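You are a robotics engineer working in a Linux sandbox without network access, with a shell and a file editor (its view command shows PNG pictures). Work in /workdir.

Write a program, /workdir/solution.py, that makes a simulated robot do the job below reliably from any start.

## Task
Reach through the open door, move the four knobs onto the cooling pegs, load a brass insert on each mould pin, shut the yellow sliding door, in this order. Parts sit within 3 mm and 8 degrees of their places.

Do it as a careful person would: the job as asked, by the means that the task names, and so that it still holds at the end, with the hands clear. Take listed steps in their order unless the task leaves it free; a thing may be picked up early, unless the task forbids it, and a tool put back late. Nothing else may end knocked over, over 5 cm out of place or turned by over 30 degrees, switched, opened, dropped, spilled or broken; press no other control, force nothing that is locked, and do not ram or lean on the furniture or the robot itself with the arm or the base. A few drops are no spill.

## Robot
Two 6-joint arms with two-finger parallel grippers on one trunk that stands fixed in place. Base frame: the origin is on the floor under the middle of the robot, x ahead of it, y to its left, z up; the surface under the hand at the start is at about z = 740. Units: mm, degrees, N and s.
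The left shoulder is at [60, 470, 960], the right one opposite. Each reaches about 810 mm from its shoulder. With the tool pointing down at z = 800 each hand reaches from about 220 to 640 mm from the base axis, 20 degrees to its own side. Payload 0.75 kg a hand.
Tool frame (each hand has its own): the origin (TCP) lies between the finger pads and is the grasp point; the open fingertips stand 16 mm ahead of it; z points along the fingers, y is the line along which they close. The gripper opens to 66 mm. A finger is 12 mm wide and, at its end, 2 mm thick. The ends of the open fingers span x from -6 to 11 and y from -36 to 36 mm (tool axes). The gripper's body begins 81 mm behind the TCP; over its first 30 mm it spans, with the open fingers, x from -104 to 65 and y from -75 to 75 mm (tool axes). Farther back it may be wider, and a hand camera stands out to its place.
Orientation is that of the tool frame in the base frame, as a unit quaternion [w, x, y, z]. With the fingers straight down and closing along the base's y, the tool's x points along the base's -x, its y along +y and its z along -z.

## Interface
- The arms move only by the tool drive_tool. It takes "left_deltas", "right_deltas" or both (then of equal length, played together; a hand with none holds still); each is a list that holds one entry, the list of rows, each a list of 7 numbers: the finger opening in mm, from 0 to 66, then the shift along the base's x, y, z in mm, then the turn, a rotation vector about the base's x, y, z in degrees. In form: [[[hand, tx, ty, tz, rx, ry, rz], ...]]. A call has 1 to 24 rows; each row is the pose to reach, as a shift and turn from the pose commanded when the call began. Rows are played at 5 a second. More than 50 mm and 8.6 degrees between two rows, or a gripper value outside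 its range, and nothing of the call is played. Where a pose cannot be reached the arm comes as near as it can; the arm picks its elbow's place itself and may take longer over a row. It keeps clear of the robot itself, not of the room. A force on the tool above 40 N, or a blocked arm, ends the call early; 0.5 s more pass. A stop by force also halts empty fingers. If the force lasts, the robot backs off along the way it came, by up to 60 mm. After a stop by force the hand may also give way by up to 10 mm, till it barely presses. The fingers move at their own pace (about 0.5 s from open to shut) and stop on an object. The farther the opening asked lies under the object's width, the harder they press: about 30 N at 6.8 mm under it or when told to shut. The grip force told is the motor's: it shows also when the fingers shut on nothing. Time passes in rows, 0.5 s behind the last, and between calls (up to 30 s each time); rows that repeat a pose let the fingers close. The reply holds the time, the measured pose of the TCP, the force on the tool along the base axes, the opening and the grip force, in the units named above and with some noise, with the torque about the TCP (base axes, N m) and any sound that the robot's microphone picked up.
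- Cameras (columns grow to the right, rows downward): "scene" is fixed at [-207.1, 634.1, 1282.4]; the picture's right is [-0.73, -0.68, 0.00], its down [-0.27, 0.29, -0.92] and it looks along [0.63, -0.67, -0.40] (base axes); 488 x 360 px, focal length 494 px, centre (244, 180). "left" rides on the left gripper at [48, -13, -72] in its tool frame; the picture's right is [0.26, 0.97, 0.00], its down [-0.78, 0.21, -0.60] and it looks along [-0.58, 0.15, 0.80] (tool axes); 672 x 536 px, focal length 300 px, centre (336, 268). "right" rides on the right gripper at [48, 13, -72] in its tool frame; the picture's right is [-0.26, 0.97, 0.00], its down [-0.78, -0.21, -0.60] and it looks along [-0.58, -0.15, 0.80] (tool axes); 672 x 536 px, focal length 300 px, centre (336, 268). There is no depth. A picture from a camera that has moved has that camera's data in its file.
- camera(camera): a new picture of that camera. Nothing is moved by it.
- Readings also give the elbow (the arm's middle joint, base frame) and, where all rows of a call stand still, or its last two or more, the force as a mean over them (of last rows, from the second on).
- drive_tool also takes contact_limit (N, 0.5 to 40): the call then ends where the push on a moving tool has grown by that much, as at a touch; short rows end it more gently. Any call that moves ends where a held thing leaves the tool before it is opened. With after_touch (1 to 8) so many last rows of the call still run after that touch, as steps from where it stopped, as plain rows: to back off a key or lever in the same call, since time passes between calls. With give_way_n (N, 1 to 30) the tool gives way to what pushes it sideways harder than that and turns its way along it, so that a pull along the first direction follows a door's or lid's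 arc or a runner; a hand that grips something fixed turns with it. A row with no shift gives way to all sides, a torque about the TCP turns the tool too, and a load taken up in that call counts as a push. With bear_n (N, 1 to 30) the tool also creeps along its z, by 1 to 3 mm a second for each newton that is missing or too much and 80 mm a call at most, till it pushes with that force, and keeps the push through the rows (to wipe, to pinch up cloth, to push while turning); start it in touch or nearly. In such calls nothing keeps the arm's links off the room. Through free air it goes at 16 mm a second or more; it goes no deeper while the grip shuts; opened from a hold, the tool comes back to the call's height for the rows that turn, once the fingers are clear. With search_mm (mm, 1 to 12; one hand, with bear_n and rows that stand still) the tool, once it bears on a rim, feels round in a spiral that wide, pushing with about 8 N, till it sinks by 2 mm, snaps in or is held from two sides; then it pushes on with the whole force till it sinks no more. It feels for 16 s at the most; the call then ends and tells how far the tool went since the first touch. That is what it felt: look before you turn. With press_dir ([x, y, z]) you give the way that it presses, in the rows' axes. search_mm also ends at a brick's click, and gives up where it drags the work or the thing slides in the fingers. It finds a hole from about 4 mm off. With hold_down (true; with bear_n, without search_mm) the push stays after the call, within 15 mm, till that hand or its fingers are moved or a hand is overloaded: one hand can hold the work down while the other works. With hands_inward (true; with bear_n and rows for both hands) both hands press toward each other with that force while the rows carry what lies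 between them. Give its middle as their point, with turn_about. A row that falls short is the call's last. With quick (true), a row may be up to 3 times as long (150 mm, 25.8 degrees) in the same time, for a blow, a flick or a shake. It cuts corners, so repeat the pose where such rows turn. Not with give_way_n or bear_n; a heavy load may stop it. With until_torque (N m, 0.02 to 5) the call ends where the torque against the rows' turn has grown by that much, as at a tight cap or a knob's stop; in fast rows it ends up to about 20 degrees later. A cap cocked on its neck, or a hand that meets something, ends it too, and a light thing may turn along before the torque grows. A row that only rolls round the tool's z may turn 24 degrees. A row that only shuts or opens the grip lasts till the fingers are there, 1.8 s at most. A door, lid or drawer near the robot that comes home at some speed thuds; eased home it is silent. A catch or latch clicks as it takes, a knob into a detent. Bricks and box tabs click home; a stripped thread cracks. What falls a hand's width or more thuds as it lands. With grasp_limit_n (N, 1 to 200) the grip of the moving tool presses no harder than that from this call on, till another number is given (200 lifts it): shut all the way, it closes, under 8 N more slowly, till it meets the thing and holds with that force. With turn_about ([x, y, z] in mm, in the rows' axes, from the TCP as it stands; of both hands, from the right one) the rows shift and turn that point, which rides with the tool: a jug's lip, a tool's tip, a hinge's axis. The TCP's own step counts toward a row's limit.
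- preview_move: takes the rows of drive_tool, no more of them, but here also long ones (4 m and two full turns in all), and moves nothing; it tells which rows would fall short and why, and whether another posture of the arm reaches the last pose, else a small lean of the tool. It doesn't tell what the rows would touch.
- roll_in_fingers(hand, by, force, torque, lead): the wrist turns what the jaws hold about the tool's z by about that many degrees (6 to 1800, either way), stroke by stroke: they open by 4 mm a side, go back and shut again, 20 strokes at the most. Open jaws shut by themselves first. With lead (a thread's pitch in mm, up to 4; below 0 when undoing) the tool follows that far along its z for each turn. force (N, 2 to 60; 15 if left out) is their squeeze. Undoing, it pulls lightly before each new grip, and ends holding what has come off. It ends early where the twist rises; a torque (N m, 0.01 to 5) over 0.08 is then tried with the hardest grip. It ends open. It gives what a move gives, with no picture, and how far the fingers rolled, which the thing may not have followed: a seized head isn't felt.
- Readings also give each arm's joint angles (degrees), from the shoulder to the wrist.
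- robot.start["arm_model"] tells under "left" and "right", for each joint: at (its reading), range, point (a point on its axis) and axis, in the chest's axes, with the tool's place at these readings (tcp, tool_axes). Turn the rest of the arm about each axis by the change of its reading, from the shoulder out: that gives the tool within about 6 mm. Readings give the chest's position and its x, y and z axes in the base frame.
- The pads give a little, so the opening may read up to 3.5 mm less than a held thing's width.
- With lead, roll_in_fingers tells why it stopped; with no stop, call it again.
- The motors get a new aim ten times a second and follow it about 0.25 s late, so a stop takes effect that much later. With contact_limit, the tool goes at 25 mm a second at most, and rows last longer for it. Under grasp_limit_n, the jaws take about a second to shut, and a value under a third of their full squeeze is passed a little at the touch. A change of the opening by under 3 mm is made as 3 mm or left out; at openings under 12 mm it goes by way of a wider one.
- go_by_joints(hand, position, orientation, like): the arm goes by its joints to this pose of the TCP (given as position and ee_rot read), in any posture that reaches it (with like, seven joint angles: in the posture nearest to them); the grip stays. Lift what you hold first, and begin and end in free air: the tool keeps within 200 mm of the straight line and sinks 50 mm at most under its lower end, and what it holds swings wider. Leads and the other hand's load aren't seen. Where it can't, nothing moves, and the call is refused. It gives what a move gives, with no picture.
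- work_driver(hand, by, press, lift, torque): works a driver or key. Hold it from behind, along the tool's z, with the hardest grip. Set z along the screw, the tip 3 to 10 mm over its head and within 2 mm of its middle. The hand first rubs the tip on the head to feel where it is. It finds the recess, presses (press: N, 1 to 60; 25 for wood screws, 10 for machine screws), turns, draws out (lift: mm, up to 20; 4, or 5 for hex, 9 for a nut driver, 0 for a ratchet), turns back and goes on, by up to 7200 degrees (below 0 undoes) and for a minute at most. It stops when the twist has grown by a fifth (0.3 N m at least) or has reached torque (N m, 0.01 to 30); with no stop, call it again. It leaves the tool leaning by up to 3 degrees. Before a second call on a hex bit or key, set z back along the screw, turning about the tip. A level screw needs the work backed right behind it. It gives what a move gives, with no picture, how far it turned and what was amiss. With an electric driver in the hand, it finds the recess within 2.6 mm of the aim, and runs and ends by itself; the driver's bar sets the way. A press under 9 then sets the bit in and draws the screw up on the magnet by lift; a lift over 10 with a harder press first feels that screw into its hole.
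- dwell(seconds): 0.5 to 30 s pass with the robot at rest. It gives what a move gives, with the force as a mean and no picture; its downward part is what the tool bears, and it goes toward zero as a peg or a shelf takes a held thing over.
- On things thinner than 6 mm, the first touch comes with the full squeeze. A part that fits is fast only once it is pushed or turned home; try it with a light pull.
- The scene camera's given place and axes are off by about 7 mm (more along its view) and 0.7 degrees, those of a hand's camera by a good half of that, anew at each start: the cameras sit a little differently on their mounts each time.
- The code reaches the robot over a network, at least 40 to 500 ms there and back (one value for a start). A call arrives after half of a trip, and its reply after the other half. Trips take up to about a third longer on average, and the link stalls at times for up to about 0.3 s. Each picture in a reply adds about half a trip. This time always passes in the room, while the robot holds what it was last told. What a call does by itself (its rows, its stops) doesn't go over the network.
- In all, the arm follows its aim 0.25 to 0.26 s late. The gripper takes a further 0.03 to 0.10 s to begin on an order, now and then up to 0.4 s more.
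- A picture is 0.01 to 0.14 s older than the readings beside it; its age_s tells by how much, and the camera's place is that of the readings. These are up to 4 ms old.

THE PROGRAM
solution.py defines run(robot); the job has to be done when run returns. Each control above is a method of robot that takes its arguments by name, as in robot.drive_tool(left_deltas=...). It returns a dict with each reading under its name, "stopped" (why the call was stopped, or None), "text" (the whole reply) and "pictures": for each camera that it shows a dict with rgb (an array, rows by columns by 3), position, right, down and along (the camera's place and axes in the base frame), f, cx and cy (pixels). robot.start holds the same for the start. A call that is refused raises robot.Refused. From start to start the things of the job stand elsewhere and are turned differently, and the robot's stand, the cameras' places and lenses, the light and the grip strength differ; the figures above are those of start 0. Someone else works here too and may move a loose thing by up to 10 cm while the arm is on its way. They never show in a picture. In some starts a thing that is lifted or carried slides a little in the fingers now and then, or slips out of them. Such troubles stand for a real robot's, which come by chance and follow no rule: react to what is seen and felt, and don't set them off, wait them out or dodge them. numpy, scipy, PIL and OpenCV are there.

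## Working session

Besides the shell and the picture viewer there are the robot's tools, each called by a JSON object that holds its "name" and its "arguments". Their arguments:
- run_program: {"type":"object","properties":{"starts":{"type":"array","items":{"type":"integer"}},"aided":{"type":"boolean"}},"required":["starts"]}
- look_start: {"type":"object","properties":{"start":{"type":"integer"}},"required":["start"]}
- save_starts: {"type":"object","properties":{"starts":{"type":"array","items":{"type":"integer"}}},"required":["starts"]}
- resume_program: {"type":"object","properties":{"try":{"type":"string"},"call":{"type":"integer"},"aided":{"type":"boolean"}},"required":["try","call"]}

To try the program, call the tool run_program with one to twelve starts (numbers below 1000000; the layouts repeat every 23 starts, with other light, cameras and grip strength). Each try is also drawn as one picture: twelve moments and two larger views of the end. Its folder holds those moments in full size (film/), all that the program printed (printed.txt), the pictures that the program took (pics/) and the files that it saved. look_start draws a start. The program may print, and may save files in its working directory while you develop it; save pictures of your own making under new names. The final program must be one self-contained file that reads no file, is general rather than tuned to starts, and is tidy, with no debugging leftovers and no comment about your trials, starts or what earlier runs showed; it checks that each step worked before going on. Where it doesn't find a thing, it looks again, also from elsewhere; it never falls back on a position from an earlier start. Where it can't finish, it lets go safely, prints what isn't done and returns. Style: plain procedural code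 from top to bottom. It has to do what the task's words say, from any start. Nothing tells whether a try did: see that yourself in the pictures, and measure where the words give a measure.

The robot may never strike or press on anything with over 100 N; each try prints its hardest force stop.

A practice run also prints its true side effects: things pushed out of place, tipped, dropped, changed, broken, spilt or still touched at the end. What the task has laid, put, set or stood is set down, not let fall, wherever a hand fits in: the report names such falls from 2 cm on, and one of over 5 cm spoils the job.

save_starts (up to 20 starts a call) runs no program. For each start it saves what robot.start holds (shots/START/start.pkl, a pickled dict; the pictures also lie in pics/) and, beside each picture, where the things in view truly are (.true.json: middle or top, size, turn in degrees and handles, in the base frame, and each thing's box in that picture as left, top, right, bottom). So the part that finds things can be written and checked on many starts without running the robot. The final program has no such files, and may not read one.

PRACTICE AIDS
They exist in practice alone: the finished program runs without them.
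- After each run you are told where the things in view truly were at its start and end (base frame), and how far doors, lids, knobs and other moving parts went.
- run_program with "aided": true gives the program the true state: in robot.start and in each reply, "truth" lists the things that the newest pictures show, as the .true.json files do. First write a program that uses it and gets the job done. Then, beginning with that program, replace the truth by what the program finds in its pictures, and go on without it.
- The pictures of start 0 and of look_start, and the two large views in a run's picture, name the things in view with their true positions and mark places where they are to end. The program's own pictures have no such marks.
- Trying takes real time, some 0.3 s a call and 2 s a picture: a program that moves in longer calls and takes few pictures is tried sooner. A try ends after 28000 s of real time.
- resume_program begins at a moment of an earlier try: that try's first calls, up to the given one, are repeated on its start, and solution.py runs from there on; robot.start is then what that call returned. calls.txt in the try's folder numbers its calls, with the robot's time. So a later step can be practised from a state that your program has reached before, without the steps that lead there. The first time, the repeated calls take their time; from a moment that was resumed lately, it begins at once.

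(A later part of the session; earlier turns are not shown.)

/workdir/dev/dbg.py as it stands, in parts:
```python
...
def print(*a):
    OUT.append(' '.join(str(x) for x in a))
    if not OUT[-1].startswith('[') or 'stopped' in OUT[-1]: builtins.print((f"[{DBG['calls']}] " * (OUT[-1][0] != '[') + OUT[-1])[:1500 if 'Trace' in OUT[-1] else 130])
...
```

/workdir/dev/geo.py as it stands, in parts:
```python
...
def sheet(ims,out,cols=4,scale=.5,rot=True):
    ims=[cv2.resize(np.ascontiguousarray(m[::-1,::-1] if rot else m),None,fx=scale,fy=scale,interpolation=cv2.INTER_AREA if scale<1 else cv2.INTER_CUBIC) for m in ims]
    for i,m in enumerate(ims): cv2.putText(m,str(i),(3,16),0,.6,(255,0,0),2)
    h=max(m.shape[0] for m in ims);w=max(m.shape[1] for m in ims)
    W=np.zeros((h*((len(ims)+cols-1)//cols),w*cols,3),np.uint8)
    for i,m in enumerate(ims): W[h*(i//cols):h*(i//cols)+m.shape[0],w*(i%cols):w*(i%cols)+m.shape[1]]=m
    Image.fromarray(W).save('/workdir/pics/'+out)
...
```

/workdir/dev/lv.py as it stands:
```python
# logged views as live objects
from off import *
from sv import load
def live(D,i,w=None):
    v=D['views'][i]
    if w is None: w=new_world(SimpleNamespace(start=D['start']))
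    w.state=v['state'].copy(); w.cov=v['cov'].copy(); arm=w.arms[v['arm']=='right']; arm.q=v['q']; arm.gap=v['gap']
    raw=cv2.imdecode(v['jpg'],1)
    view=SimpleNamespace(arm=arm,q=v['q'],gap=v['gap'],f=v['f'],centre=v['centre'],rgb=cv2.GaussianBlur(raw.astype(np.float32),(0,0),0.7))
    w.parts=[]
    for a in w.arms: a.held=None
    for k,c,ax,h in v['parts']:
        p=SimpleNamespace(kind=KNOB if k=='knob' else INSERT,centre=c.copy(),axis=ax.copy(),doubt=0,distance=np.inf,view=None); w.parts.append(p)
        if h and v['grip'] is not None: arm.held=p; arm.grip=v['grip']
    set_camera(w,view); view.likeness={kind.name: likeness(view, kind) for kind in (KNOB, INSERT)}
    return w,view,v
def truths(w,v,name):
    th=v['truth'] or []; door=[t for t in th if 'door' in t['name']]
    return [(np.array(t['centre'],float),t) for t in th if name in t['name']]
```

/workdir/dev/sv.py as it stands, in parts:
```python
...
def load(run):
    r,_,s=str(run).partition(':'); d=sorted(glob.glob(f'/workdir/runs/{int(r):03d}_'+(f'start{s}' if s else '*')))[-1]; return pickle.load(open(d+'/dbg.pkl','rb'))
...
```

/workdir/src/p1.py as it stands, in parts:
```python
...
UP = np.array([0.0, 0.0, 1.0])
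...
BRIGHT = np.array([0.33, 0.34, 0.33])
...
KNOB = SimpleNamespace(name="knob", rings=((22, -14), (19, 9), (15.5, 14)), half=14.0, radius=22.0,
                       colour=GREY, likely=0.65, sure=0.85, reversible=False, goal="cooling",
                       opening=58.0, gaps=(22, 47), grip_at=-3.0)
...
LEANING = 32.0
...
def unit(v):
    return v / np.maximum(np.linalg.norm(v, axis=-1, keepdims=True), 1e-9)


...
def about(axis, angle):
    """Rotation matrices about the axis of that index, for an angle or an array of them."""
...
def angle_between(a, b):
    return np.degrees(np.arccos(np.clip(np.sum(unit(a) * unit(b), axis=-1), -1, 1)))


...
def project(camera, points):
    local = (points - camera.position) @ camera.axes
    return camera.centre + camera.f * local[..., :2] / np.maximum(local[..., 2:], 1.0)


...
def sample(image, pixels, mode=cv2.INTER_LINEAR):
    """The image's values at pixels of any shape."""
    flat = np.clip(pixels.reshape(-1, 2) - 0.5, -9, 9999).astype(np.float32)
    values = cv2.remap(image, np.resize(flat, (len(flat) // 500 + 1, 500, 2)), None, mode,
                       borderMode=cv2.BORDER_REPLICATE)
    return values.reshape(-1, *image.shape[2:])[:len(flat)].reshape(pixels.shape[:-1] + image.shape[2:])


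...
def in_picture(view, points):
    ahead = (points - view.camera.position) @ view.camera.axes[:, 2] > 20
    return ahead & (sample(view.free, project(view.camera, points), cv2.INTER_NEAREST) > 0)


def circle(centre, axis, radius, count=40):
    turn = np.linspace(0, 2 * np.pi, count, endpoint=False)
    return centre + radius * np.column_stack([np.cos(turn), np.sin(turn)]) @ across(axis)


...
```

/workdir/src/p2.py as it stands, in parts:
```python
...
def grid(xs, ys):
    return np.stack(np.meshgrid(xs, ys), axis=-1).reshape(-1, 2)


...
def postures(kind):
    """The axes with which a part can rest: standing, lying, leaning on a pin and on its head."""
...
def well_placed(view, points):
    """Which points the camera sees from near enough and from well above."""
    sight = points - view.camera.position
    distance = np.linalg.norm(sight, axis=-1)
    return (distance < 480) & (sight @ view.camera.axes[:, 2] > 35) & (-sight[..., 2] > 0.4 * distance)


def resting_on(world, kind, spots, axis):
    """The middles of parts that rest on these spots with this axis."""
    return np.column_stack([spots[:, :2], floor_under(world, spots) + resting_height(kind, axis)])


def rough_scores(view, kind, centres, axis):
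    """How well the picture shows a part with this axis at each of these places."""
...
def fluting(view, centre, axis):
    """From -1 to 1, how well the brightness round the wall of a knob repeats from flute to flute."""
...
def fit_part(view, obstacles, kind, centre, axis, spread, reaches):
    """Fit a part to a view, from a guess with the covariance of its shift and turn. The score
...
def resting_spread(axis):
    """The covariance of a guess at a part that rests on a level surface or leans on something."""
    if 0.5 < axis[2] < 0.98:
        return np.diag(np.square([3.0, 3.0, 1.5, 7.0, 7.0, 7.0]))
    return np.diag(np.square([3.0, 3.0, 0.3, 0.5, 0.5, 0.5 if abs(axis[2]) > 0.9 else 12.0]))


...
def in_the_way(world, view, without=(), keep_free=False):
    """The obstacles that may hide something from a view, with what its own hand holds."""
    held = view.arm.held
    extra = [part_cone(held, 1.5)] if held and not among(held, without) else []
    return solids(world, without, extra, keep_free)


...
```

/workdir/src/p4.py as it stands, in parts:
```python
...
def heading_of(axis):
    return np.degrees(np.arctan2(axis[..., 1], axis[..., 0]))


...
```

```bash
cd /workdir/dev; python3 sv.py 23:4 24 25 27 28 52 68 | cut -c1-200 | grep -v "T .*insert\|T .*door\|T .*pin\|T .*peg"
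```

```text
24 call 99 right gap 40.8 state [ 1.3 -0.2  0.8 -1.1 -2.7 -1.8 -0.   2.8 -3.5  0.6 -0.2  0.4] [ 526.1 -103.7    1.2   -0.2    0.7   -0.2   -0.5    0.4   -0.2   -0.1    0.9   -0.1    0.6    0.6   -0.1]
     held knob [507.6 -66.1 878.9] -> [506.  -67.8 879.5] [0.02, 0.02, 1.0] 1.13 1.00
     check knob [ 569.4 -146.1  849.1] -> [ 569.4 -146.1  849.1] [-0.0, -0.0, 1.0] 1.41 1.00
      T fluted knob [506.0, -74.0, 879.0] 1 -94.0
      T fluted knob [332.0, -195.0, 766.0] 0 -81.0
      T fluted knob [567.0, -66.0, 849.0] 0 -90.0
      T fluted knob [567.0, -153.0, 849.0] 0 -90.0
25 call 105 right gap 65.9 state [ 1.2 -0.1  0.6 -1.3 -2.7 -1.6 -0.   2.8 -3.5  0.6 -0.2  0.4] [ 526.3 -103.6    1.2   -0.3    0.4   -0.2   -0.5    0.4   -0.2   -0.1    0.9   -0.1    0.5    0.4   -0.1
     check knob [ 569.6 -146.   849.1] -> [ 570.1 -145.1  849. ] [-0.0, -0.0, 1.0] 1.45 0.77
     check insert [405.2  41.2 749. ] -> [403.9  40.2 749. ] [-0.0, -0.0, 1.0] 1.38 1.00
     find knob [483.3 -59.5 849. ] -> [483.4 -59.8 849. ] [-0.0, -0.0, 1.0] 0.62 0.68
     find knob [ 467.9 -176.8  849. ] -> [ 468.2 -175.9  849. ] [0.0, 0.0, 1.0] 0.53 0.87
     find knob [611.4  34.3 793.7] -> [611.3  32.8 802.5] [0.03, 0.54, 0.84] 0.53 0.47
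     find knob [665.8 -76.6 798.5] -> [676.4 -69.7 798.5] [-0.0, -0.0, 1.0] 0.46 0.55
     find knob [473.5 -68.7 849. ] -> [483.1 -59.8 849. ] [0.0, -0.0, 1.0] 0.66 0.67
     find knob [541.6 -71.2 849. ] -> [552.  -65.5 855. ] [-0.8, 0.59, -0.13] 0.54 1.00
     find knob [631.5  26.7 793.7] -> [621.   29.2 803.1] [0.24, 0.46, 0.86] 0.48 0.45
      T fluted knob [380.0, -248.0, 760.0] 95 -155.0
      T fluted knob [332.0, -195.0, 766.0] 0 -81.0
      T fluted knob [567.0, -66.0, 849.0] 0 -90.0
      T fluted knob [567.0, -153.0, 849.0] 0 -90.0
      T leaflet [582.0, -578.0, 873.0] 0 -101.0
27 call 109 right gap 65.9 state [ 1.2 -0.   0.5 -1.1 -2.4 -1.9 -0.   2.9 -3.6  0.6 -0.2  0.5] [ 526.3 -103.6    1.2   -0.     0.3   -0.1   -0.3    0.    -0.2   -0.7    0.7   -0.1    0.5   -0.7   -0.1
     check insert [ 389.2 -141.2  749. ] -> [ 382.5 -136.9  749. ] [-0.0, -0.0, 1.0] 1.41 1.00
     check insert [405.2  41.2 749. ] -> [403.7  40.8 749. ] [-0.0, -0.0, 1.0] 1.40 1.00
     find knob [486.4 -59.4 849. ] -> [484.1 -60.3 849. ] [-0.0, -0.0, 1.0] 0.59 1.00
     find knob [ 485.3 -149.5  849. ] -> [ 483.6 -149.   849. ] [-0.0, -0.0, 1.0] 0.46 0.68
     find knob [ 389.3 -246.5  754. ] -> [ 388.5 -244.2  763.5] [0.48, -0.01, 0.88] 0.74 1.00
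     find knob [485.4 -60.4 849. ] -> [484.2 -60.3 849. ] [-0.0, -0.0, 1.0] 0.58 1.00
     find knob [320.8 -35.9 766. ] -> [328.8 -29.1 766. ] [0.0, -0.0, 1.0] 0.46 0.72
     find knob [ 507.2 -144.   849. ] -> [ 517.7 -136.5  858.7] [0.29, -0.45, 0.84] 0.46 1.00
      T fluted knob [380.0, -248.0, 760.0] 95 -155.0
      T fluted knob [332.0, -195.0, 766.0] 0 -81.0
      T fluted knob [567.0, -66.0, 849.0] 0 -90.0
      T fluted knob [567.0, -153.0, 849.0] 0 -90.0
28 call 111 right gap 65.9 state [ 1.3  0.1  0.3 -1.2 -2.6 -1.7  0.   2.9 -3.7  0.6 -0.2  0.5] [ 526.  -103.8    1.2   -0.1    0.4   -0.2   -0.4    0.4   -0.1   -0.6    0.8   -0.1    0.5   -0.8   -0.1
     find insert [ 608.5 -467.1  749. ] -> [ 607.  -462.7  747.7] [1.0, 0.01, -0.0] 0.50 0.32
     find insert [ 584.5 -467.6  749. ] -> [ 590.2 -462.6  747.7] [1.0, 0.01, -0.0] 0.49 0.28
     find insert [ 713.5 -465.   749. ] -> [ 714.7 -461.   747.7] [1.0, 0.01, -0.0] 0.51 0.28
      T fluted knob [380.0, -248.0, 760.0] 95 -155.0
      T fluted knob [332.0, -195.0, 766.0] 0 -81.0
      T fluted knob [567.0, -66.0, 849.0] 0 -90.0
      T fluted knob [567.0, -153.0, 849.0] 0 -90.0
      T leaflet [582.0, -578.0, 873.0] 0 -101.0
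52 call 217 right gap 58.3 state [ 1.1 -0.2  0.6 -1.2 -2.6 -1.5  0.2  3.1 -4.   0.6 -0.2  0.5] [ 526.5 -103.4    1.1    0.3    1.    -0.2   -1.2   -0.1   -0.1    0.     0.4   -0.     0.1   -0.1   -0. 
     check knob [ 339.  -253.1  774.9] -> [ 335.5 -261.3  766. ] [-0.0, 0.0, 1.0] 1.23 1.00
     check insert [ 382.7 -136.4  749. ] -> [ 382.3 -136.3  749. ] [-0.0, -0.0, 1.0] 1.42 1.00
     find knob [441.5 -49.  768. ] -> [451.9 -43.7 777.7] [0.61, -0.01, 0.8] 0.51 0.80
     find insert [ 388.9 -123.1  749. ] -> [ 384.4 -132.2  749. ] [0.0, -0.0, 1.0] 0.50 0.75
      T fluted knob [380.0, -248.0, 760.0] 95 -155.0
      T fluted knob [332.0, -195.0, 766.0] 0 -81.0
      T fluted knob [332.0, -335.0, 766.0] 0 170.0
      T fluted knob [332.0, -265.0, 766.0] 0 108.0
      T leaflet [582.0, -578.0, 873.0] 0 -101.0
68 call 321 right gap 57.8 state [ 0.9  0.   0.1 -1.3 -2.6 -1.9  0.4  3.4 -4.4  0.7 -0.3  0.6] [ 527.3 -104.2    0.9   -0.5    0.    -0.2   -0.1   -0.2   -0.1   -0.1    0.4    0.     0.    -6.6   -0. 
     check knob [ 389.4 -248.5  763.5] -> [ 379.5 -239.4  754. ] [0.0, 0.0, 1.0] 0.41 1.00
     check knob [ 335.8 -261.5  766. ] -> [ 335.3 -260.5  766. ] [-0.0, 0.0, 1.0] 1.14 0.72
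     check knob [ 335.7 -190.7  766. ] -> [ 334.1 -190.2  766.1] [0.0, -0.0, 1.0] 1.45 1.00
      T fluted knob [380.0, -248.0, 760.0] 95 -155.0
      T fluted knob [332.0, -195.0, 766.0] 0 -81.0
      T fluted knob [332.0, -335.0, 766.0] 0 170.0
      T fluted knob [332.0, -265.0, 766.0] 0 108.0
      T leaflet [582.0, -578.0, 873.0] 0 -101.0
```

View /workdir/pics/sv.png

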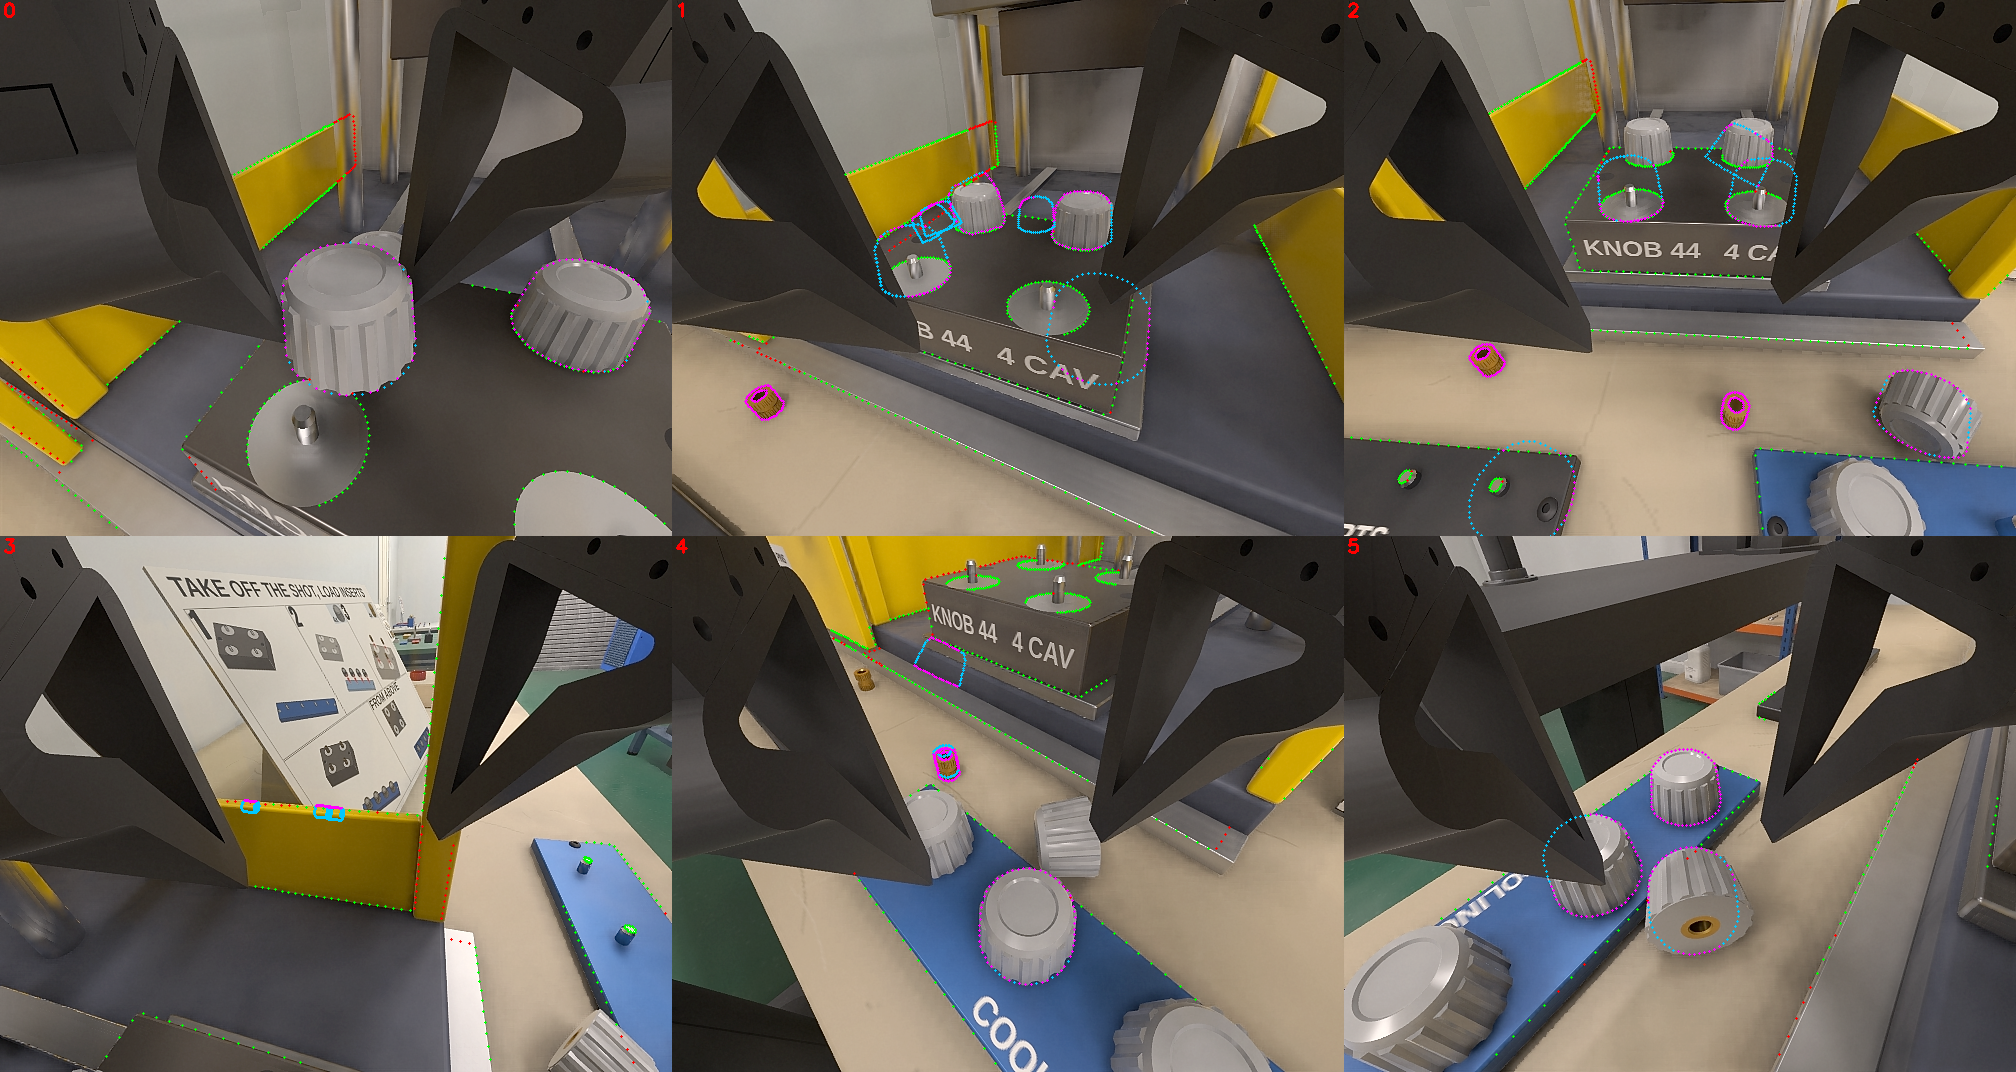

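```bash
cd /workdir/dev; cat off.py | head -30; cat > t60.py <<'E'
from lv import *
import time
D=load('23:4')
ims=[]
for i in range(len(D['views'])):
    if i<25: continue
    w,view,v=live(D,i)
    off=np.array([523.,-110.])  # true machine origin
    tr=np.array([380.,-248,760]); tr[:2]+=w.state[24:26]-off+[0,0]
    if not (well_placed(view,tr) and in_picture(view,tr[None])[0]): continue
    w.parts=[p for p in w.parts if np.linalg.norm(p.centre-tr)>25]
    ob=in_the_way(w,view,('pins',))
    steps=np.linspace(-1,1,9)*10.3; spots=tr[:2]+grid(steps,steps)
    res=[]
    for k,ax in enumerate(postures(KNOB)):
        c=resting_on(w,KNOB,spots,ax); s=rough_scores(view,KNOB,c,ax)
        f=fit_part(view,ob,KNOB,c[s.argmax()],ax,resting_spread(ax),(2.5,1.5,1.0))
        res.append((f.score,k,s.max(),f.shown,f.centre-tr,round(angle_between(f.axis,UP)),round(heading_of(f.axis)),fluting(view,f.centre,f.axis)))
    order=np.argsort([-r[2] for r in res])
    res.sort(key=lambda r:-r[0])
    print(i,'dist %.0f'%np.linalg.norm(tr-view.camera.position),'rough order',order[:6])
    for r in res[:3]: print('     score %.2f k %d rough %.2f shown %.2f'%r[:4],r[4],r[5],r[6],'fl %.2f'%r[7])
E
python3 t60.py
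```

```text
import sys,pickle,time,json,glob
import numpy as np
from geo import sheet,draw,pics,Image,cv2
from types import SimpleNamespace
for f in sorted(glob.glob('/workdir/src/p[0-9].py')): exec(compile(open(f).read(),f,'exec'))
np.set_printoptions(precision=2,suppress=True,linewidth=170)
def start(s): return pickle.load(open(f'/workdir/shots/{s}/start.pkl','rb'))
def truth(s):
    th={}
    for c in ['scene','left','right']:
        for t in json.load(open(f'/workdir/shots/{s}/pics/000_{c}.true.json'))['things']: th[(t['name'],tuple(t['centre']))]=t
    return list(th.values())
def show(view,s=1):
    im=cv2.resize(np.clip(255*(view.rgb/255)**.75,0,255).astype(np.uint8),None,fx=s,fy=s,interpolation=cv2.INTER_CUBIC)
    if hasattr(view,'free'):
        cs,_=cv2.findContours(view.free,cv2.RETR_LIST,cv2.CHAIN_APPROX_NONE)
        for c in cs: draw(im,c[::3,0]+.5,(0,200,255),s)
    if hasattr(view,'debug'):
        px,ed,fo,no=view.debug[:4]; ok=fo&(abs(((px-ed)*no).sum(1))<1.5)
        for p,o in zip(px*s,ok): cv2.circle(im,(int(p[0]),int(p[1])),1,(0,255,0) if o else (255,0,0),-1)
    return im
27 dist 239 rough order [24 13  3  6 16 11]
     score 1.39 k 6 rough 0.72 shown 1.00 [ 0.4 -2.9  0. ] 97 142 fl 0.71
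     score 1.17 k 5 rough 0.68 shown 1.00 [ 0.2 -2.4  0. ] 97 129 fl 0.68
     score 1.06 k 11 rough 0.71 shown 1.00 [ 4.2 -7.6 -0. ] 97 -59 fl 0.52
29 dist 199 rough order [10 12  7  2  9  1]
     score 0.60 k 5 rough 0.58 shown 1.00 [-1.1 -2.2  0. ] 97 118 fl 0.26
     score 0.58 k 2 rough 0.65 shown 0.95 [ 2.  -3.1 -0. ] 97 32 fl 0.21
     score 0.53 k 19 rough 0.55 shown 1.00 [-1.7 -2.6  3.4] 31 174 fl 0.13
43 dist 79 rough order [ 7 14 22  8 10 11]
     score 0.77 k 24 rough 0.55 shown 0.80 [  2.8 -11.6   3.6] 29 -21 fl 0.33
     score 0.75 k 6 rough 0.56 shown 0.65 [-1.7 -2.1  0. ] 97 142 fl 0.28
     score 0.64 k 13 rough 0.56 shown 0.67 [ 5.7 -5.9  3.8] 42 -1 fl 0.01
52 dist 168 rough order [25  5 10  4 14  8]
     score 0.86 k 6 rough 0.49 shown 0.80 [ 0.2 -3.2 -0. ] 97 138 fl 0.19
     score 0.60 k 22 rough 0.59 shown 0.78 [ 7.6 -8.7  3.4] 33 -89 fl 0.26
     score 0.59 k 12 rough 0.55 shown 0.80 [ 6.2 -5.3 -0. ] 97 -31 fl 0.17
54 dist 218 rough order [11  1  9  4  0 12]
     score 1.01 k 5 rough 0.60 shown 1.00 [-0.2 -0.8  0. ] 97 128 fl 0.58
     score 0.99 k 23 rough 0.61 shown 1.00 [ 3.4 -5.8  3.5] 33 -59 fl 0.59
     score 0.72 k 1 rough 0.75 shown 1.00 [-6.1 -5.   0. ] 97 5 fl 0.31
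56 dist 222 rough order [ 1  4  9  0 11 21]
     score 1.26 k 6 rough 0.57 shown 1.00 [ 0.  -1.7  0. ] 97 139 fl 0.60
     score 0.97 k 23 rough 0.58 shown 1.00 [ 4.9 -7.7  3.5] 32 -58 fl 0.57
     score 0.67 k 16 rough 0.65 shown 0.90 [-11.4  -3.3   3.5] 33 87 fl 0.40
67 dist 243 rough order [24  3 13  4  2  7]
     score 1.42 k 6 rough 0.74 shown 1.00 [-0.1 -2.3  0. ] 97 143 fl 0.73
     score 1.12 k 11 rough 0.71 shown 1.00 [ 3.8 -7.1  0. ] 97 -59 fl 0.56
     score 0.99 k 12 rough 0.71 shown 1.00 [ 5.3 -5.6  0. ] 97 -31 fl 0.56
68 dist 138 rough order [ 1  2 17 10  9 15]
     score 1.21 k 6 rough 0.65 shown 1.00 [-0.9 -0.2  0.1] 97 139 fl 0.52
     score 0.94 k 5 rough 0.60 shown 1.00 [-1.2 -0.2 -0. ] 97 127 fl 0.48
     score 0.65 k 24 rough 0.51 shown 1.00 [-3.3 -0.3  3.6] 35 -29 fl 0.35
69 dist 220 rough order [ 1  9 10 12  6  0]
     score 0.70 k 18 rough 0.59 shown 1.00 [ 0.  -2.5  3.6] 33 153 fl 0.31
     score 0.57 k 6 rough 0.70 shown 1.00 [-2.9 -5.7  0. ] 97 144 fl 0.13
     score 0.51 k 2 rough 0.64 shown 1.00 [1.6 3.8 0. ] 97 30 fl 0.20
70 dist 196 rough order [ 1  4 11 10 23  7]
     score 1.08 k 5 rough 0.57 shown 1.00 [-0.6 -2.2  0. ] 97 135 fl 0.52
     score 0.89 k 23 rough 0.68 shown 1.00 [ 3.  -5.9  3.4] 32 -61 fl 0.47
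     score 0.59 k 18 rough 0.58 shown 1.00 [-0.1 -4.3  3.5] 35 158 fl 0.14
72 dist 264 rough order [15  5 10 14  6  8]
     score 0.71 k 6 rough 0.70 shown 0.78 [-4.6 -2.3  0. ] 97 149 fl 0.36
     score 0.68 k 12 rough 0.61 shown 0.75 [-0.5 -6.8 -0. ] 97 -34 fl 0.24
     score 0.64 k 5 rough 0.74 shown 0.90 [ 7.7 -5.1 -0. ] 97 118 fl 0.21
73 dist 241 rough order [12  5  1  6  0 20]
     score 0.81 k 6 rough 0.57 shown 0.55 [-1.1 -1.8  0. ] 97 142 fl 0.13
     score 0.72 k 11 rough 0.48 shown 0.52 [-2.5 -1.5 -0. ] 97 -58 fl 0.34
     score 0.51 k 1 rough 0.59 shown 0.35 [0.1 8.  0. ] 97 -1 fl 0.16
84 dist 222 rough order [ 1 11  3  9 22  6]
     score 1.04 k 5 rough 0.58 shown 1.00 [ 0.1 -1.1 -0. ] 97 127 fl 0.61
     score 0.96 k 23 rough 0.63 shown 1.00 [ 3.5 -5.9  3.3] 31 -61 fl 0.53
     score 0.65 k 18 rough 0.61 shown 1.00 [ 1.1 -2.9  3.6] 33 148 fl 0.23
95 dist 221 rough order [13 25  3 12  2  0]
     score 1.11 k 12 rough 0.63 shown 0.48 [ 5.9 -5.6  0. ] 97 -29 fl 0.59
     score 1.10 k 5 rough 0.57 shown 0.48 [ 0. -1.  0.] 97 128 fl 0.55
     score 1.05 k 6 rough 0.51 shown 0.47 [ 0.3 -4.   0. ] 97 146 fl 0.52
96 dist 188 rough order [ 4  9 10  6  0 24]
     score 1.06 k 6 rough 0.67 shown 0.65 [-0.9 -1.9  0. ] 97 142 fl 0.54
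     score 0.72 k 11 rough 0.41 shown 0.60 [ 0.5 -3.4 -0. ] 97 -54 fl 0.28
     score 0.66 k 2 rough 0.48 shown 0.63 [ 1.3 -2.7  0. ] 97 28 fl 0.16
103 dist 269 rough order [14  5 15 10  4  6]
     score 0.85 k 5 rough 0.73 shown 0.95 [ 7.9 -3.3  0. ] 97 123 fl 0.45
     score 0.70 k 12 rough 0.55 shown 0.70 [ 2.3 -7.6 -0. ] 97 -31 fl 0.19
     score 0.70 k 18 rough 0.57 shown 0.73 [-5.7 -2.4  3.3] 31 152 fl 0.25
105 dist 201 rough order [19 11 21  0 14  2]
     score 0.56 k 19 rough 0.64 shown 0.68 [-2.2 -2.   3.5] 32 -179 fl 0.09
     score 0.53 k 20 rough 0.56 shown 0.63 [-5.2 -5.3  3.4] 29 -153 fl 0.10
     score 0.51 k 12 rough 0.49 shown 0.65 [-0.  -4.8  0. ] 97 -26 fl 0.15
```

```bash
cd /workdir/dev; cat > t61.py <<'E'
from lv import *
D=load('23:4')
ims=[]
for i in (27,29,43,52,54,56,67,68,69,70,72,73,84,95,96,103,105,24,22,18):
    w,view,v=live(D,i)
    tr=np.array([380.,-248,760]); tr[:2]+=w.state[24:26]-[523.,-110.]+[0,-2]
    if i<25: tr=min((p.centre for p in w.parts if p.kind is KNOB),key=lambda c:np.linalg.norm(c-view.camera.position))
    px=project(view.camera,tr); r=32*view.f/((tr-view.camera.position)@view.camera.axes[:,2])
    raw=cv2.imdecode(v['jpg'],1); s=160/r
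    M=np.array([[s,0,160-s*px[0]],[0,s,160-s*px[1]]]); im=cv2.warpAffine(raw,M,(320,320),flags=cv2.INTER_CUBIC); ims.append(im)
sheet(ims,'sv.png',cols=5,scale=1)
E
python3 t61.py
```

```text
(no output)
```

View /workdir/pics/sv.png

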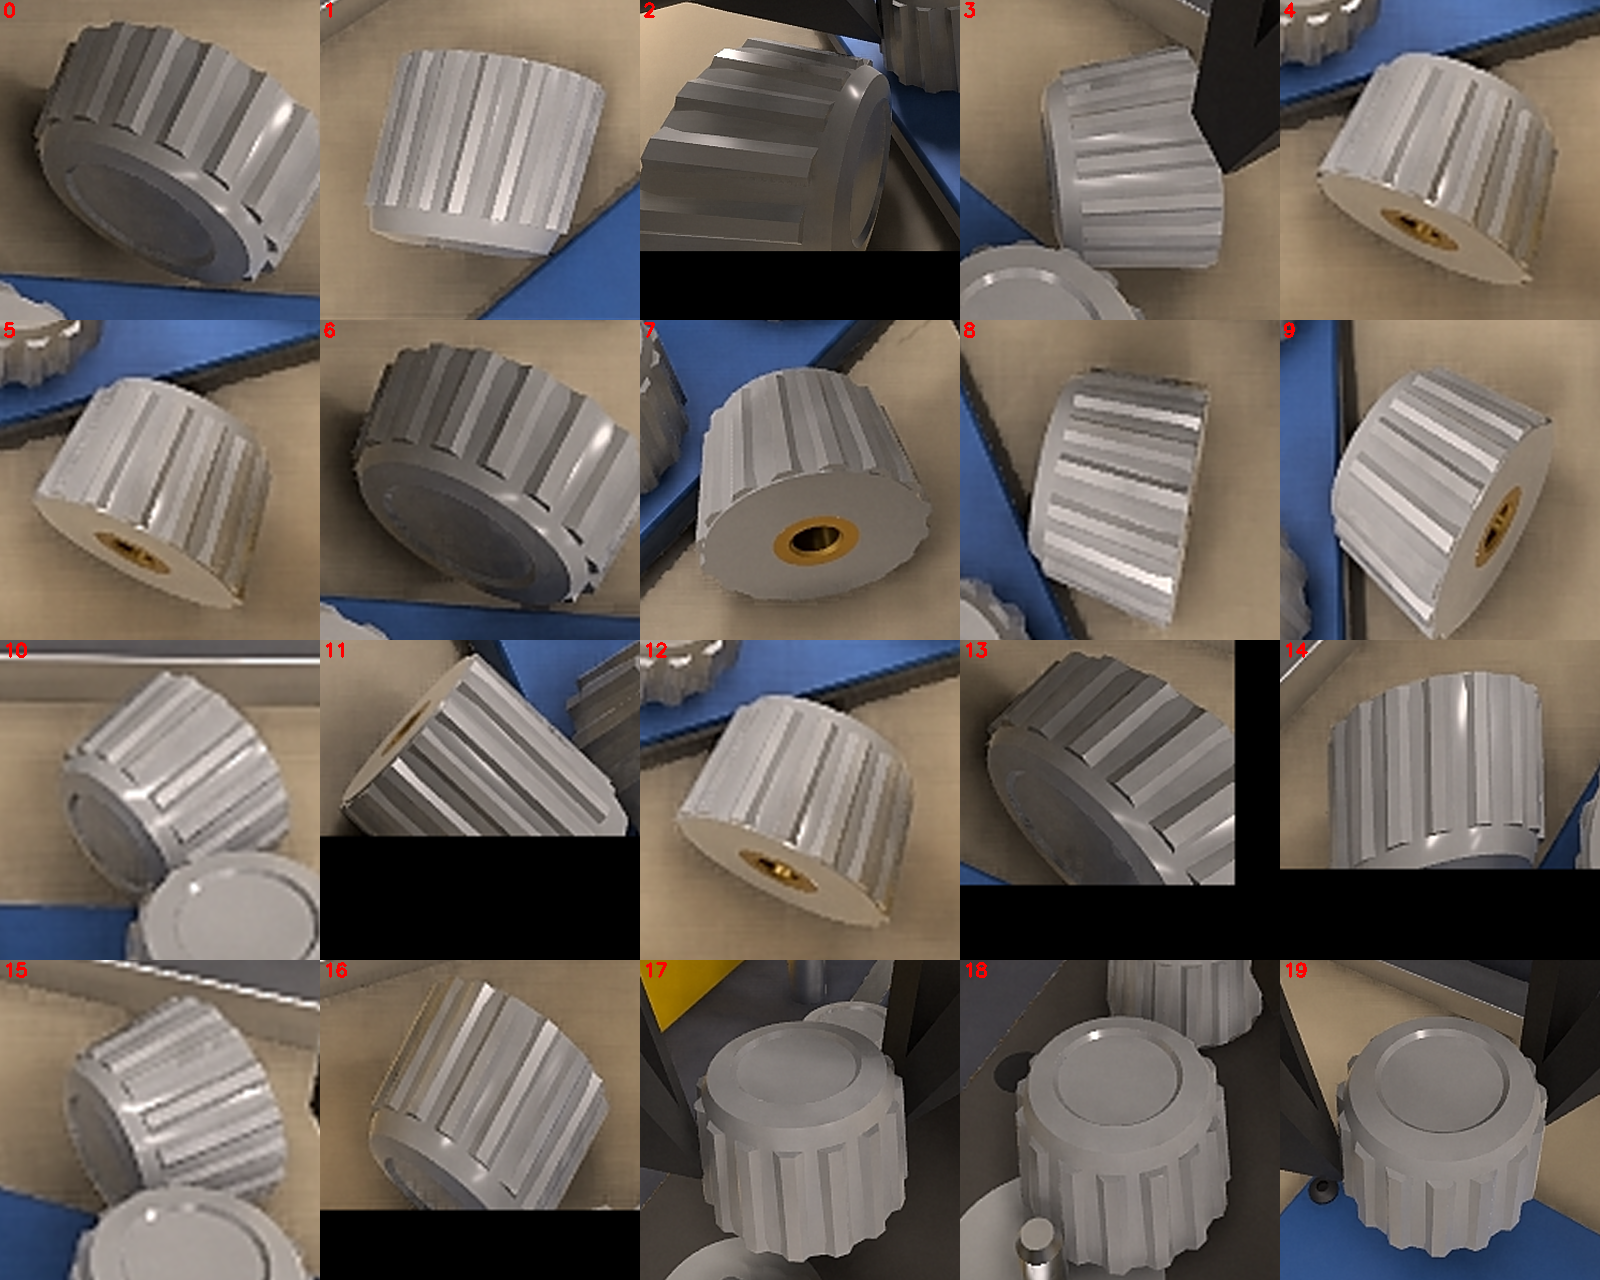

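```bash
cd /workdir/dev; cat > t62.py <<'E'
from lv import *
import time
def grain_map(view):
    shade = np.log(view.rgb @ BRIGHT + 10).astype(np.float32)
    down, right = np.gradient(shade)
    size = np.minimum(1, 0.04 / (np.hypot(right, down) + 1e-6))
    right, down = right * size, down * size
    t = cv2.GaussianBlur(np.dstack([right ** 2 - down ** 2, 2 * right * down, right ** 2 + down ** 2]), (0, 0), 2.0)
    return t[..., :2] / (t[..., 2:] + EPS)
def grain(view, centres, axis):
    camera = view.camera
    sight = unit(camera.position - centres.mean(0))
    front = unit(sight - (sight @ axis) * axis); side = np.cross(axis, front)
    turn = np.radians(np.linspace(-55, 55, 7))
    radial = np.outer(np.cos(turn), front) + np.outer(np.sin(turn), side)
    slope = axis - 0.13 * radial
    wall = np.concatenate([h * axis + (19.7 - 0.13 * h) * radial for h in (-10.5, -5.5, -0.5, 4.5)])
    face = 14 * np.sign(sight @ axis) * axis + np.vstack([circle(np.zeros(3), axis, r, 6) for r in (5, 11)])
    ways = np.vstack([np.tile(slope, (4, 1)), np.tile(axis, (12, 1))])
    points = centres[:, None] + np.vstack([wall, face])
    pixels = project(camera, points)
    x, y = unit(project(camera, points + ways) - pixels).transpose(2, 0, 1)
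    along = np.sum(sample(view.grain, pixels) * np.dstack([y * y - x * x, -2 * x * y]), axis=-1) * in_picture(view, points)
    facing = abs(sight @ axis)
    return along[:, :28].mean(1) * min(1, 2 * np.sqrt(1 - facing ** 2)) - FW * np.maximum(along[:, 28:].mean(1), 0) * min(1, 3 * facing)
def fine():
    lying = unit(np.array([23., 0, -3])); turns = about(2, np.arange(0, 360, 15))
    return [UP, *(turns @ lying), *(turns @ about(1, LEANING) @ UP), -UP]
EPS=float(sys.argv[1]); FW=float(sys.argv[2]); GW=float(sys.argv[3])
D=load('23:4')
for i in range(25,len(D['views'])):
    w,view,v=live(D,i)
    tr=np.array([380.,-248,760]); tr[:2]+=w.state[24:26]-[523.,-110.]+[0,-2]
    if not (well_placed(view,tr) and in_picture(view,tr[None])[0]): continue
    w.parts=[p for p in w.parts if np.linalg.norm(p.centre-tr)>25]
    ob=in_the_way(w,view,('pins',)); view.grain=grain_map(view)
    steps=np.linspace(-1,1,9)*10.3; spots=tr[:2]+grid(steps,steps)
    res=[]; t0=time.time()
    for k,ax in enumerate(fine()):
        c=resting_on(w,KNOB,spots,ax); s=rough_scores(view,KNOB,c,ax); g=grain(view,c,ax); j=(s+GW*g).argmax()
        res.append((s[j]+GW*g[j],s[j],g[j],c[j],ax))
    res.sort(key=lambda r:-r[0])
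    print(i,'dist %.0f'%np.linalg.norm(tr-view.camera.position),'%.2fs'%(time.time()-t0),[(round(angle_between(r[4],UP)),round(heading_of(r[4])),round(float(r[0]),2)) for r in res[:5]])
    for r in res[:2]:
        f=fit_part(view,ob,KNOB,r[3],r[4],resting_spread(r[4]),(2.5,1.5,1.0))
        print('      %.2f shown %.2f'%(f.score,f.shown),f.centre-tr,round(angle_between(f.axis,UP)),round(heading_of(f.axis)),'fl %.2f gr %.2f'%(fluting(view,f.centre,f.axis),grain(view,f.centre[None],f.axis)[0]))
E
python3 t62.py 0.0001 1 1
```

```text
27 dist 240 0.08s [(97, 135, 1.55), (97, -45, 1.33), (97, 150, 1.23), (97, -30, 1.15), (97, -60, 1.03)]
      1.41 shown 1.00 [ 0.7 -0.3  0. ] 97 137 fl 0.70 gr 0.74
      1.02 shown 1.00 [ 4.2 -6.4 -0. ] 97 -41 fl 0.50 gr 0.62
28 dist 247 0.08s [(97, 135, 1.16), (97, 150, 1.03), (97, -60, 1.02), (97, -45, 0.96), (97, 120, 0.83)]
      0.11 shown 0.50 [-2.2 -2.3  0. ] 97 139 fl -0.23 gr 0.46
      0.39 shown 0.53 [ 0.4 -3.5 -0. ] 97 151 fl 0.09 gr 0.45
29 dist 199 0.08s [(97, 135, 1.56), (97, 150, 1.25), (97, -30, 1.24), (97, -45, 1.2), (32, -75, 1.15)]
      1.12 shown 1.00 [ 0.1 -0.7  0. ] 97 138 fl 0.51 gr 0.78
      0.78 shown 1.00 [-1.1 -1.9  0. ] 97 146 fl 0.47 gr 0.75
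42 dist 103 0.08s [(97, 135, 0.92), (32, -90, 0.8), (97, 120, 0.77), (97, 150, 0.73), (97, -45, 0.7)]
      0.92 shown 0.47 [-0.3 -0.8  0. ] 97 137 fl 0.35 gr 0.31
      0.43 shown 0.43 [-0.7 -2.7  3. ] 30 -100 fl 0.01 gr 0.05
43 dist 80 0.08s [(97, 135, 1.08), (97, 165, 0.94), (97, -15, 0.88), (97, 150, 0.87), (97, 120, 0.83)]
      0.88 shown 0.65 [-0.3  0.6  0.1] 97 136 fl 0.39 gr 0.38
      0.17 shown 0.68 [-2.4 -2.8 -0. ] 97 165 fl -0.05 gr 0.20
52 dist 168 0.08s [(97, 135, 1.5), (97, 120, 1.3), (97, -45, 1.19), (97, 150, 1.18), (97, -30, 1.11)]
      0.88 shown 0.80 [ 0.3 -1.1 -0. ] 97 137 fl 0.20 gr 0.76
      0.39 shown 0.77 [ 4.2 -1.6 -0. ] 97 123 fl -0.03 gr 0.64
54 dist 217 0.08s [(97, -45, 1.46), (97, 135, 1.43), (97, -60, 1.27), (97, 120, 1.16), (97, 150, 1.13)]
      0.70 shown 1.00 [ 1.4 -3.2  0. ] 97 -42 fl 0.32 gr 0.59
      1.29 shown 1.00 [-0.5  1.   0. ] 97 138 fl 0.60 gr 0.76
56 dist 222 0.08s [(97, 135, 1.47), (97, -45, 1.3), (97, -60, 1.19), (97, 120, 1.18), (97, 150, 1.16)]
      1.26 shown 1.00 [ 0.   0.3 -0. ] 97 138 fl 0.60 gr 0.74
      0.73 shown 1.00 [ 1.  -4.3  0. ] 97 -43 fl 0.38 gr 0.61
67 dist 244 0.08s [(97, 135, 1.58), (97, -45, 1.35), (97, 150, 1.3), (97, -60, 1.15), (97, -30, 1.14)]
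      1.43 shown 1.00 [0.3 0.2 0. ] 97 137 fl 0.71 gr 0.74
      0.92 shown 1.00 [ 5.9 -3.   0. ] 97 -46 fl 0.43 gr 0.61
68 dist 137 0.08s [(97, 135, 1.21), (97, 150, 1.16), (97, -45, 1.08), (97, 120, 0.95), (97, -30, 0.87)]
      1.19 shown 1.00 [-0.8  1.8  0.1] 97 138 fl 0.52 gr 0.69
      1.21 shown 1.00 [-0.9  1.8  0.1] 97 139 fl 0.52 gr 0.69
69 dist 220 0.08s [(97, 135, 1.58), (97, -45, 1.38), (97, 150, 1.32), (97, -30, 1.28), (32, 150, 1.24)]
      1.11 shown 1.00 [-0.5  0.5 -0. ] 97 138 fl 0.45 gr 0.83
      0.60 shown 0.90 [-5.2 -2.9 -0. ] 97 -42 fl 0.08 gr 0.63
70 dist 195 0.08s [(97, 135, 1.42), (97, -45, 1.32), (97, 150, 1.22), (97, -30, 1.17), (97, 120, 1.16)]
      1.23 shown 1.00 [-1.2  0.  -0. ] 97 138 fl 0.51 gr 0.77
      0.67 shown 1.00 [-2.4 -5.   0. ] 97 -39 fl 0.34 gr 0.65
72 dist 264 0.08s [(97, 135, 1.43), (97, 120, 1.29), (97, 150, 1.27), (97, -30, 1.24), (97, -45, 1.2)]
      1.02 shown 0.82 [-0.9 -1.2  0. ] 97 137 fl 0.36 gr 0.72
      0.61 shown 0.92 [ 8.  -2.9 -0. ] 97 118 fl 0.21 gr 0.53
73 dist 242 0.08s [(97, 135, 1.26), (97, 150, 1.14), (97, -45, 1.11), (97, -60, 1.11), (97, -75, 0.99)]
      0.55 shown 0.52 [-1.2  2.2  0. ] 97 137 fl 0.00 gr 0.30
      0.62 shown 0.60 [ 0.7 -4.1 -0. ] 97 150 fl 0.32 gr 0.57
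84 dist 222 0.08s [(97, 135, 1.43), (97, -45, 1.24), (97, -60, 1.23), (97, 120, 1.13), (97, 150, 1.1)]
      1.31 shown 1.00 [-0.2  1.   0. ] 97 139 fl 0.63 gr 0.76
      0.67 shown 1.00 [ 2.1 -2.9  0. ] 97 -43 fl 0.37 gr 0.63
95 dist 222 0.08s [(97, 135, 1.18), (97, -30, 0.99), (97, -45, 0.93), (97, 150, 0.88), (97, 120, 0.88)]
      1.19 shown 0.48 [0.2 0.4 0. ] 97 137 fl 0.46 gr 0.56
      1.13 shown 0.50 [ 5.  -2.6 -0. ] 97 -33 fl 0.66 gr 0.42
96 dist 189 0.08s [(97, 135, 1.56), (97, 150, 1.35), (97, -30, 1.32), (97, -45, 1.2), (32, -60, 1.18)]
      1.24 shown 0.68 [ 0.1 -0.5  0. ] 97 139 fl 0.53 gr 0.83
      1.07 shown 0.67 [-1.1  0.1  0. ] 97 142 fl 0.54 gr 0.83
103 dist 268 0.08s [(97, 135, 1.46), (97, 120, 1.24), (97, 150, 1.21), (97, 105, 1.15), (97, -45, 1.1)]
      1.02 shown 0.78 [-0.6 -0.6  0. ] 97 138 fl 0.30 gr 0.69
      0.55 shown 0.93 [ 8.1 -3.4 -0. ] 97 116 fl 0.15 gr 0.48
105 dist 201 0.08s [(97, 135, 1.37), (97, -45, 1.33), (97, -30, 1.31), (97, 150, 1.3), (97, 120, 1.16)]
      0.95 shown 0.77 [ 0.8 -0.4  0. ] 97 138 fl 0.35 gr 0.83
      0.41 shown 0.68 [-0.3 -2.4 -0. ] 97 -46 fl 0.05 gr 0.72
```

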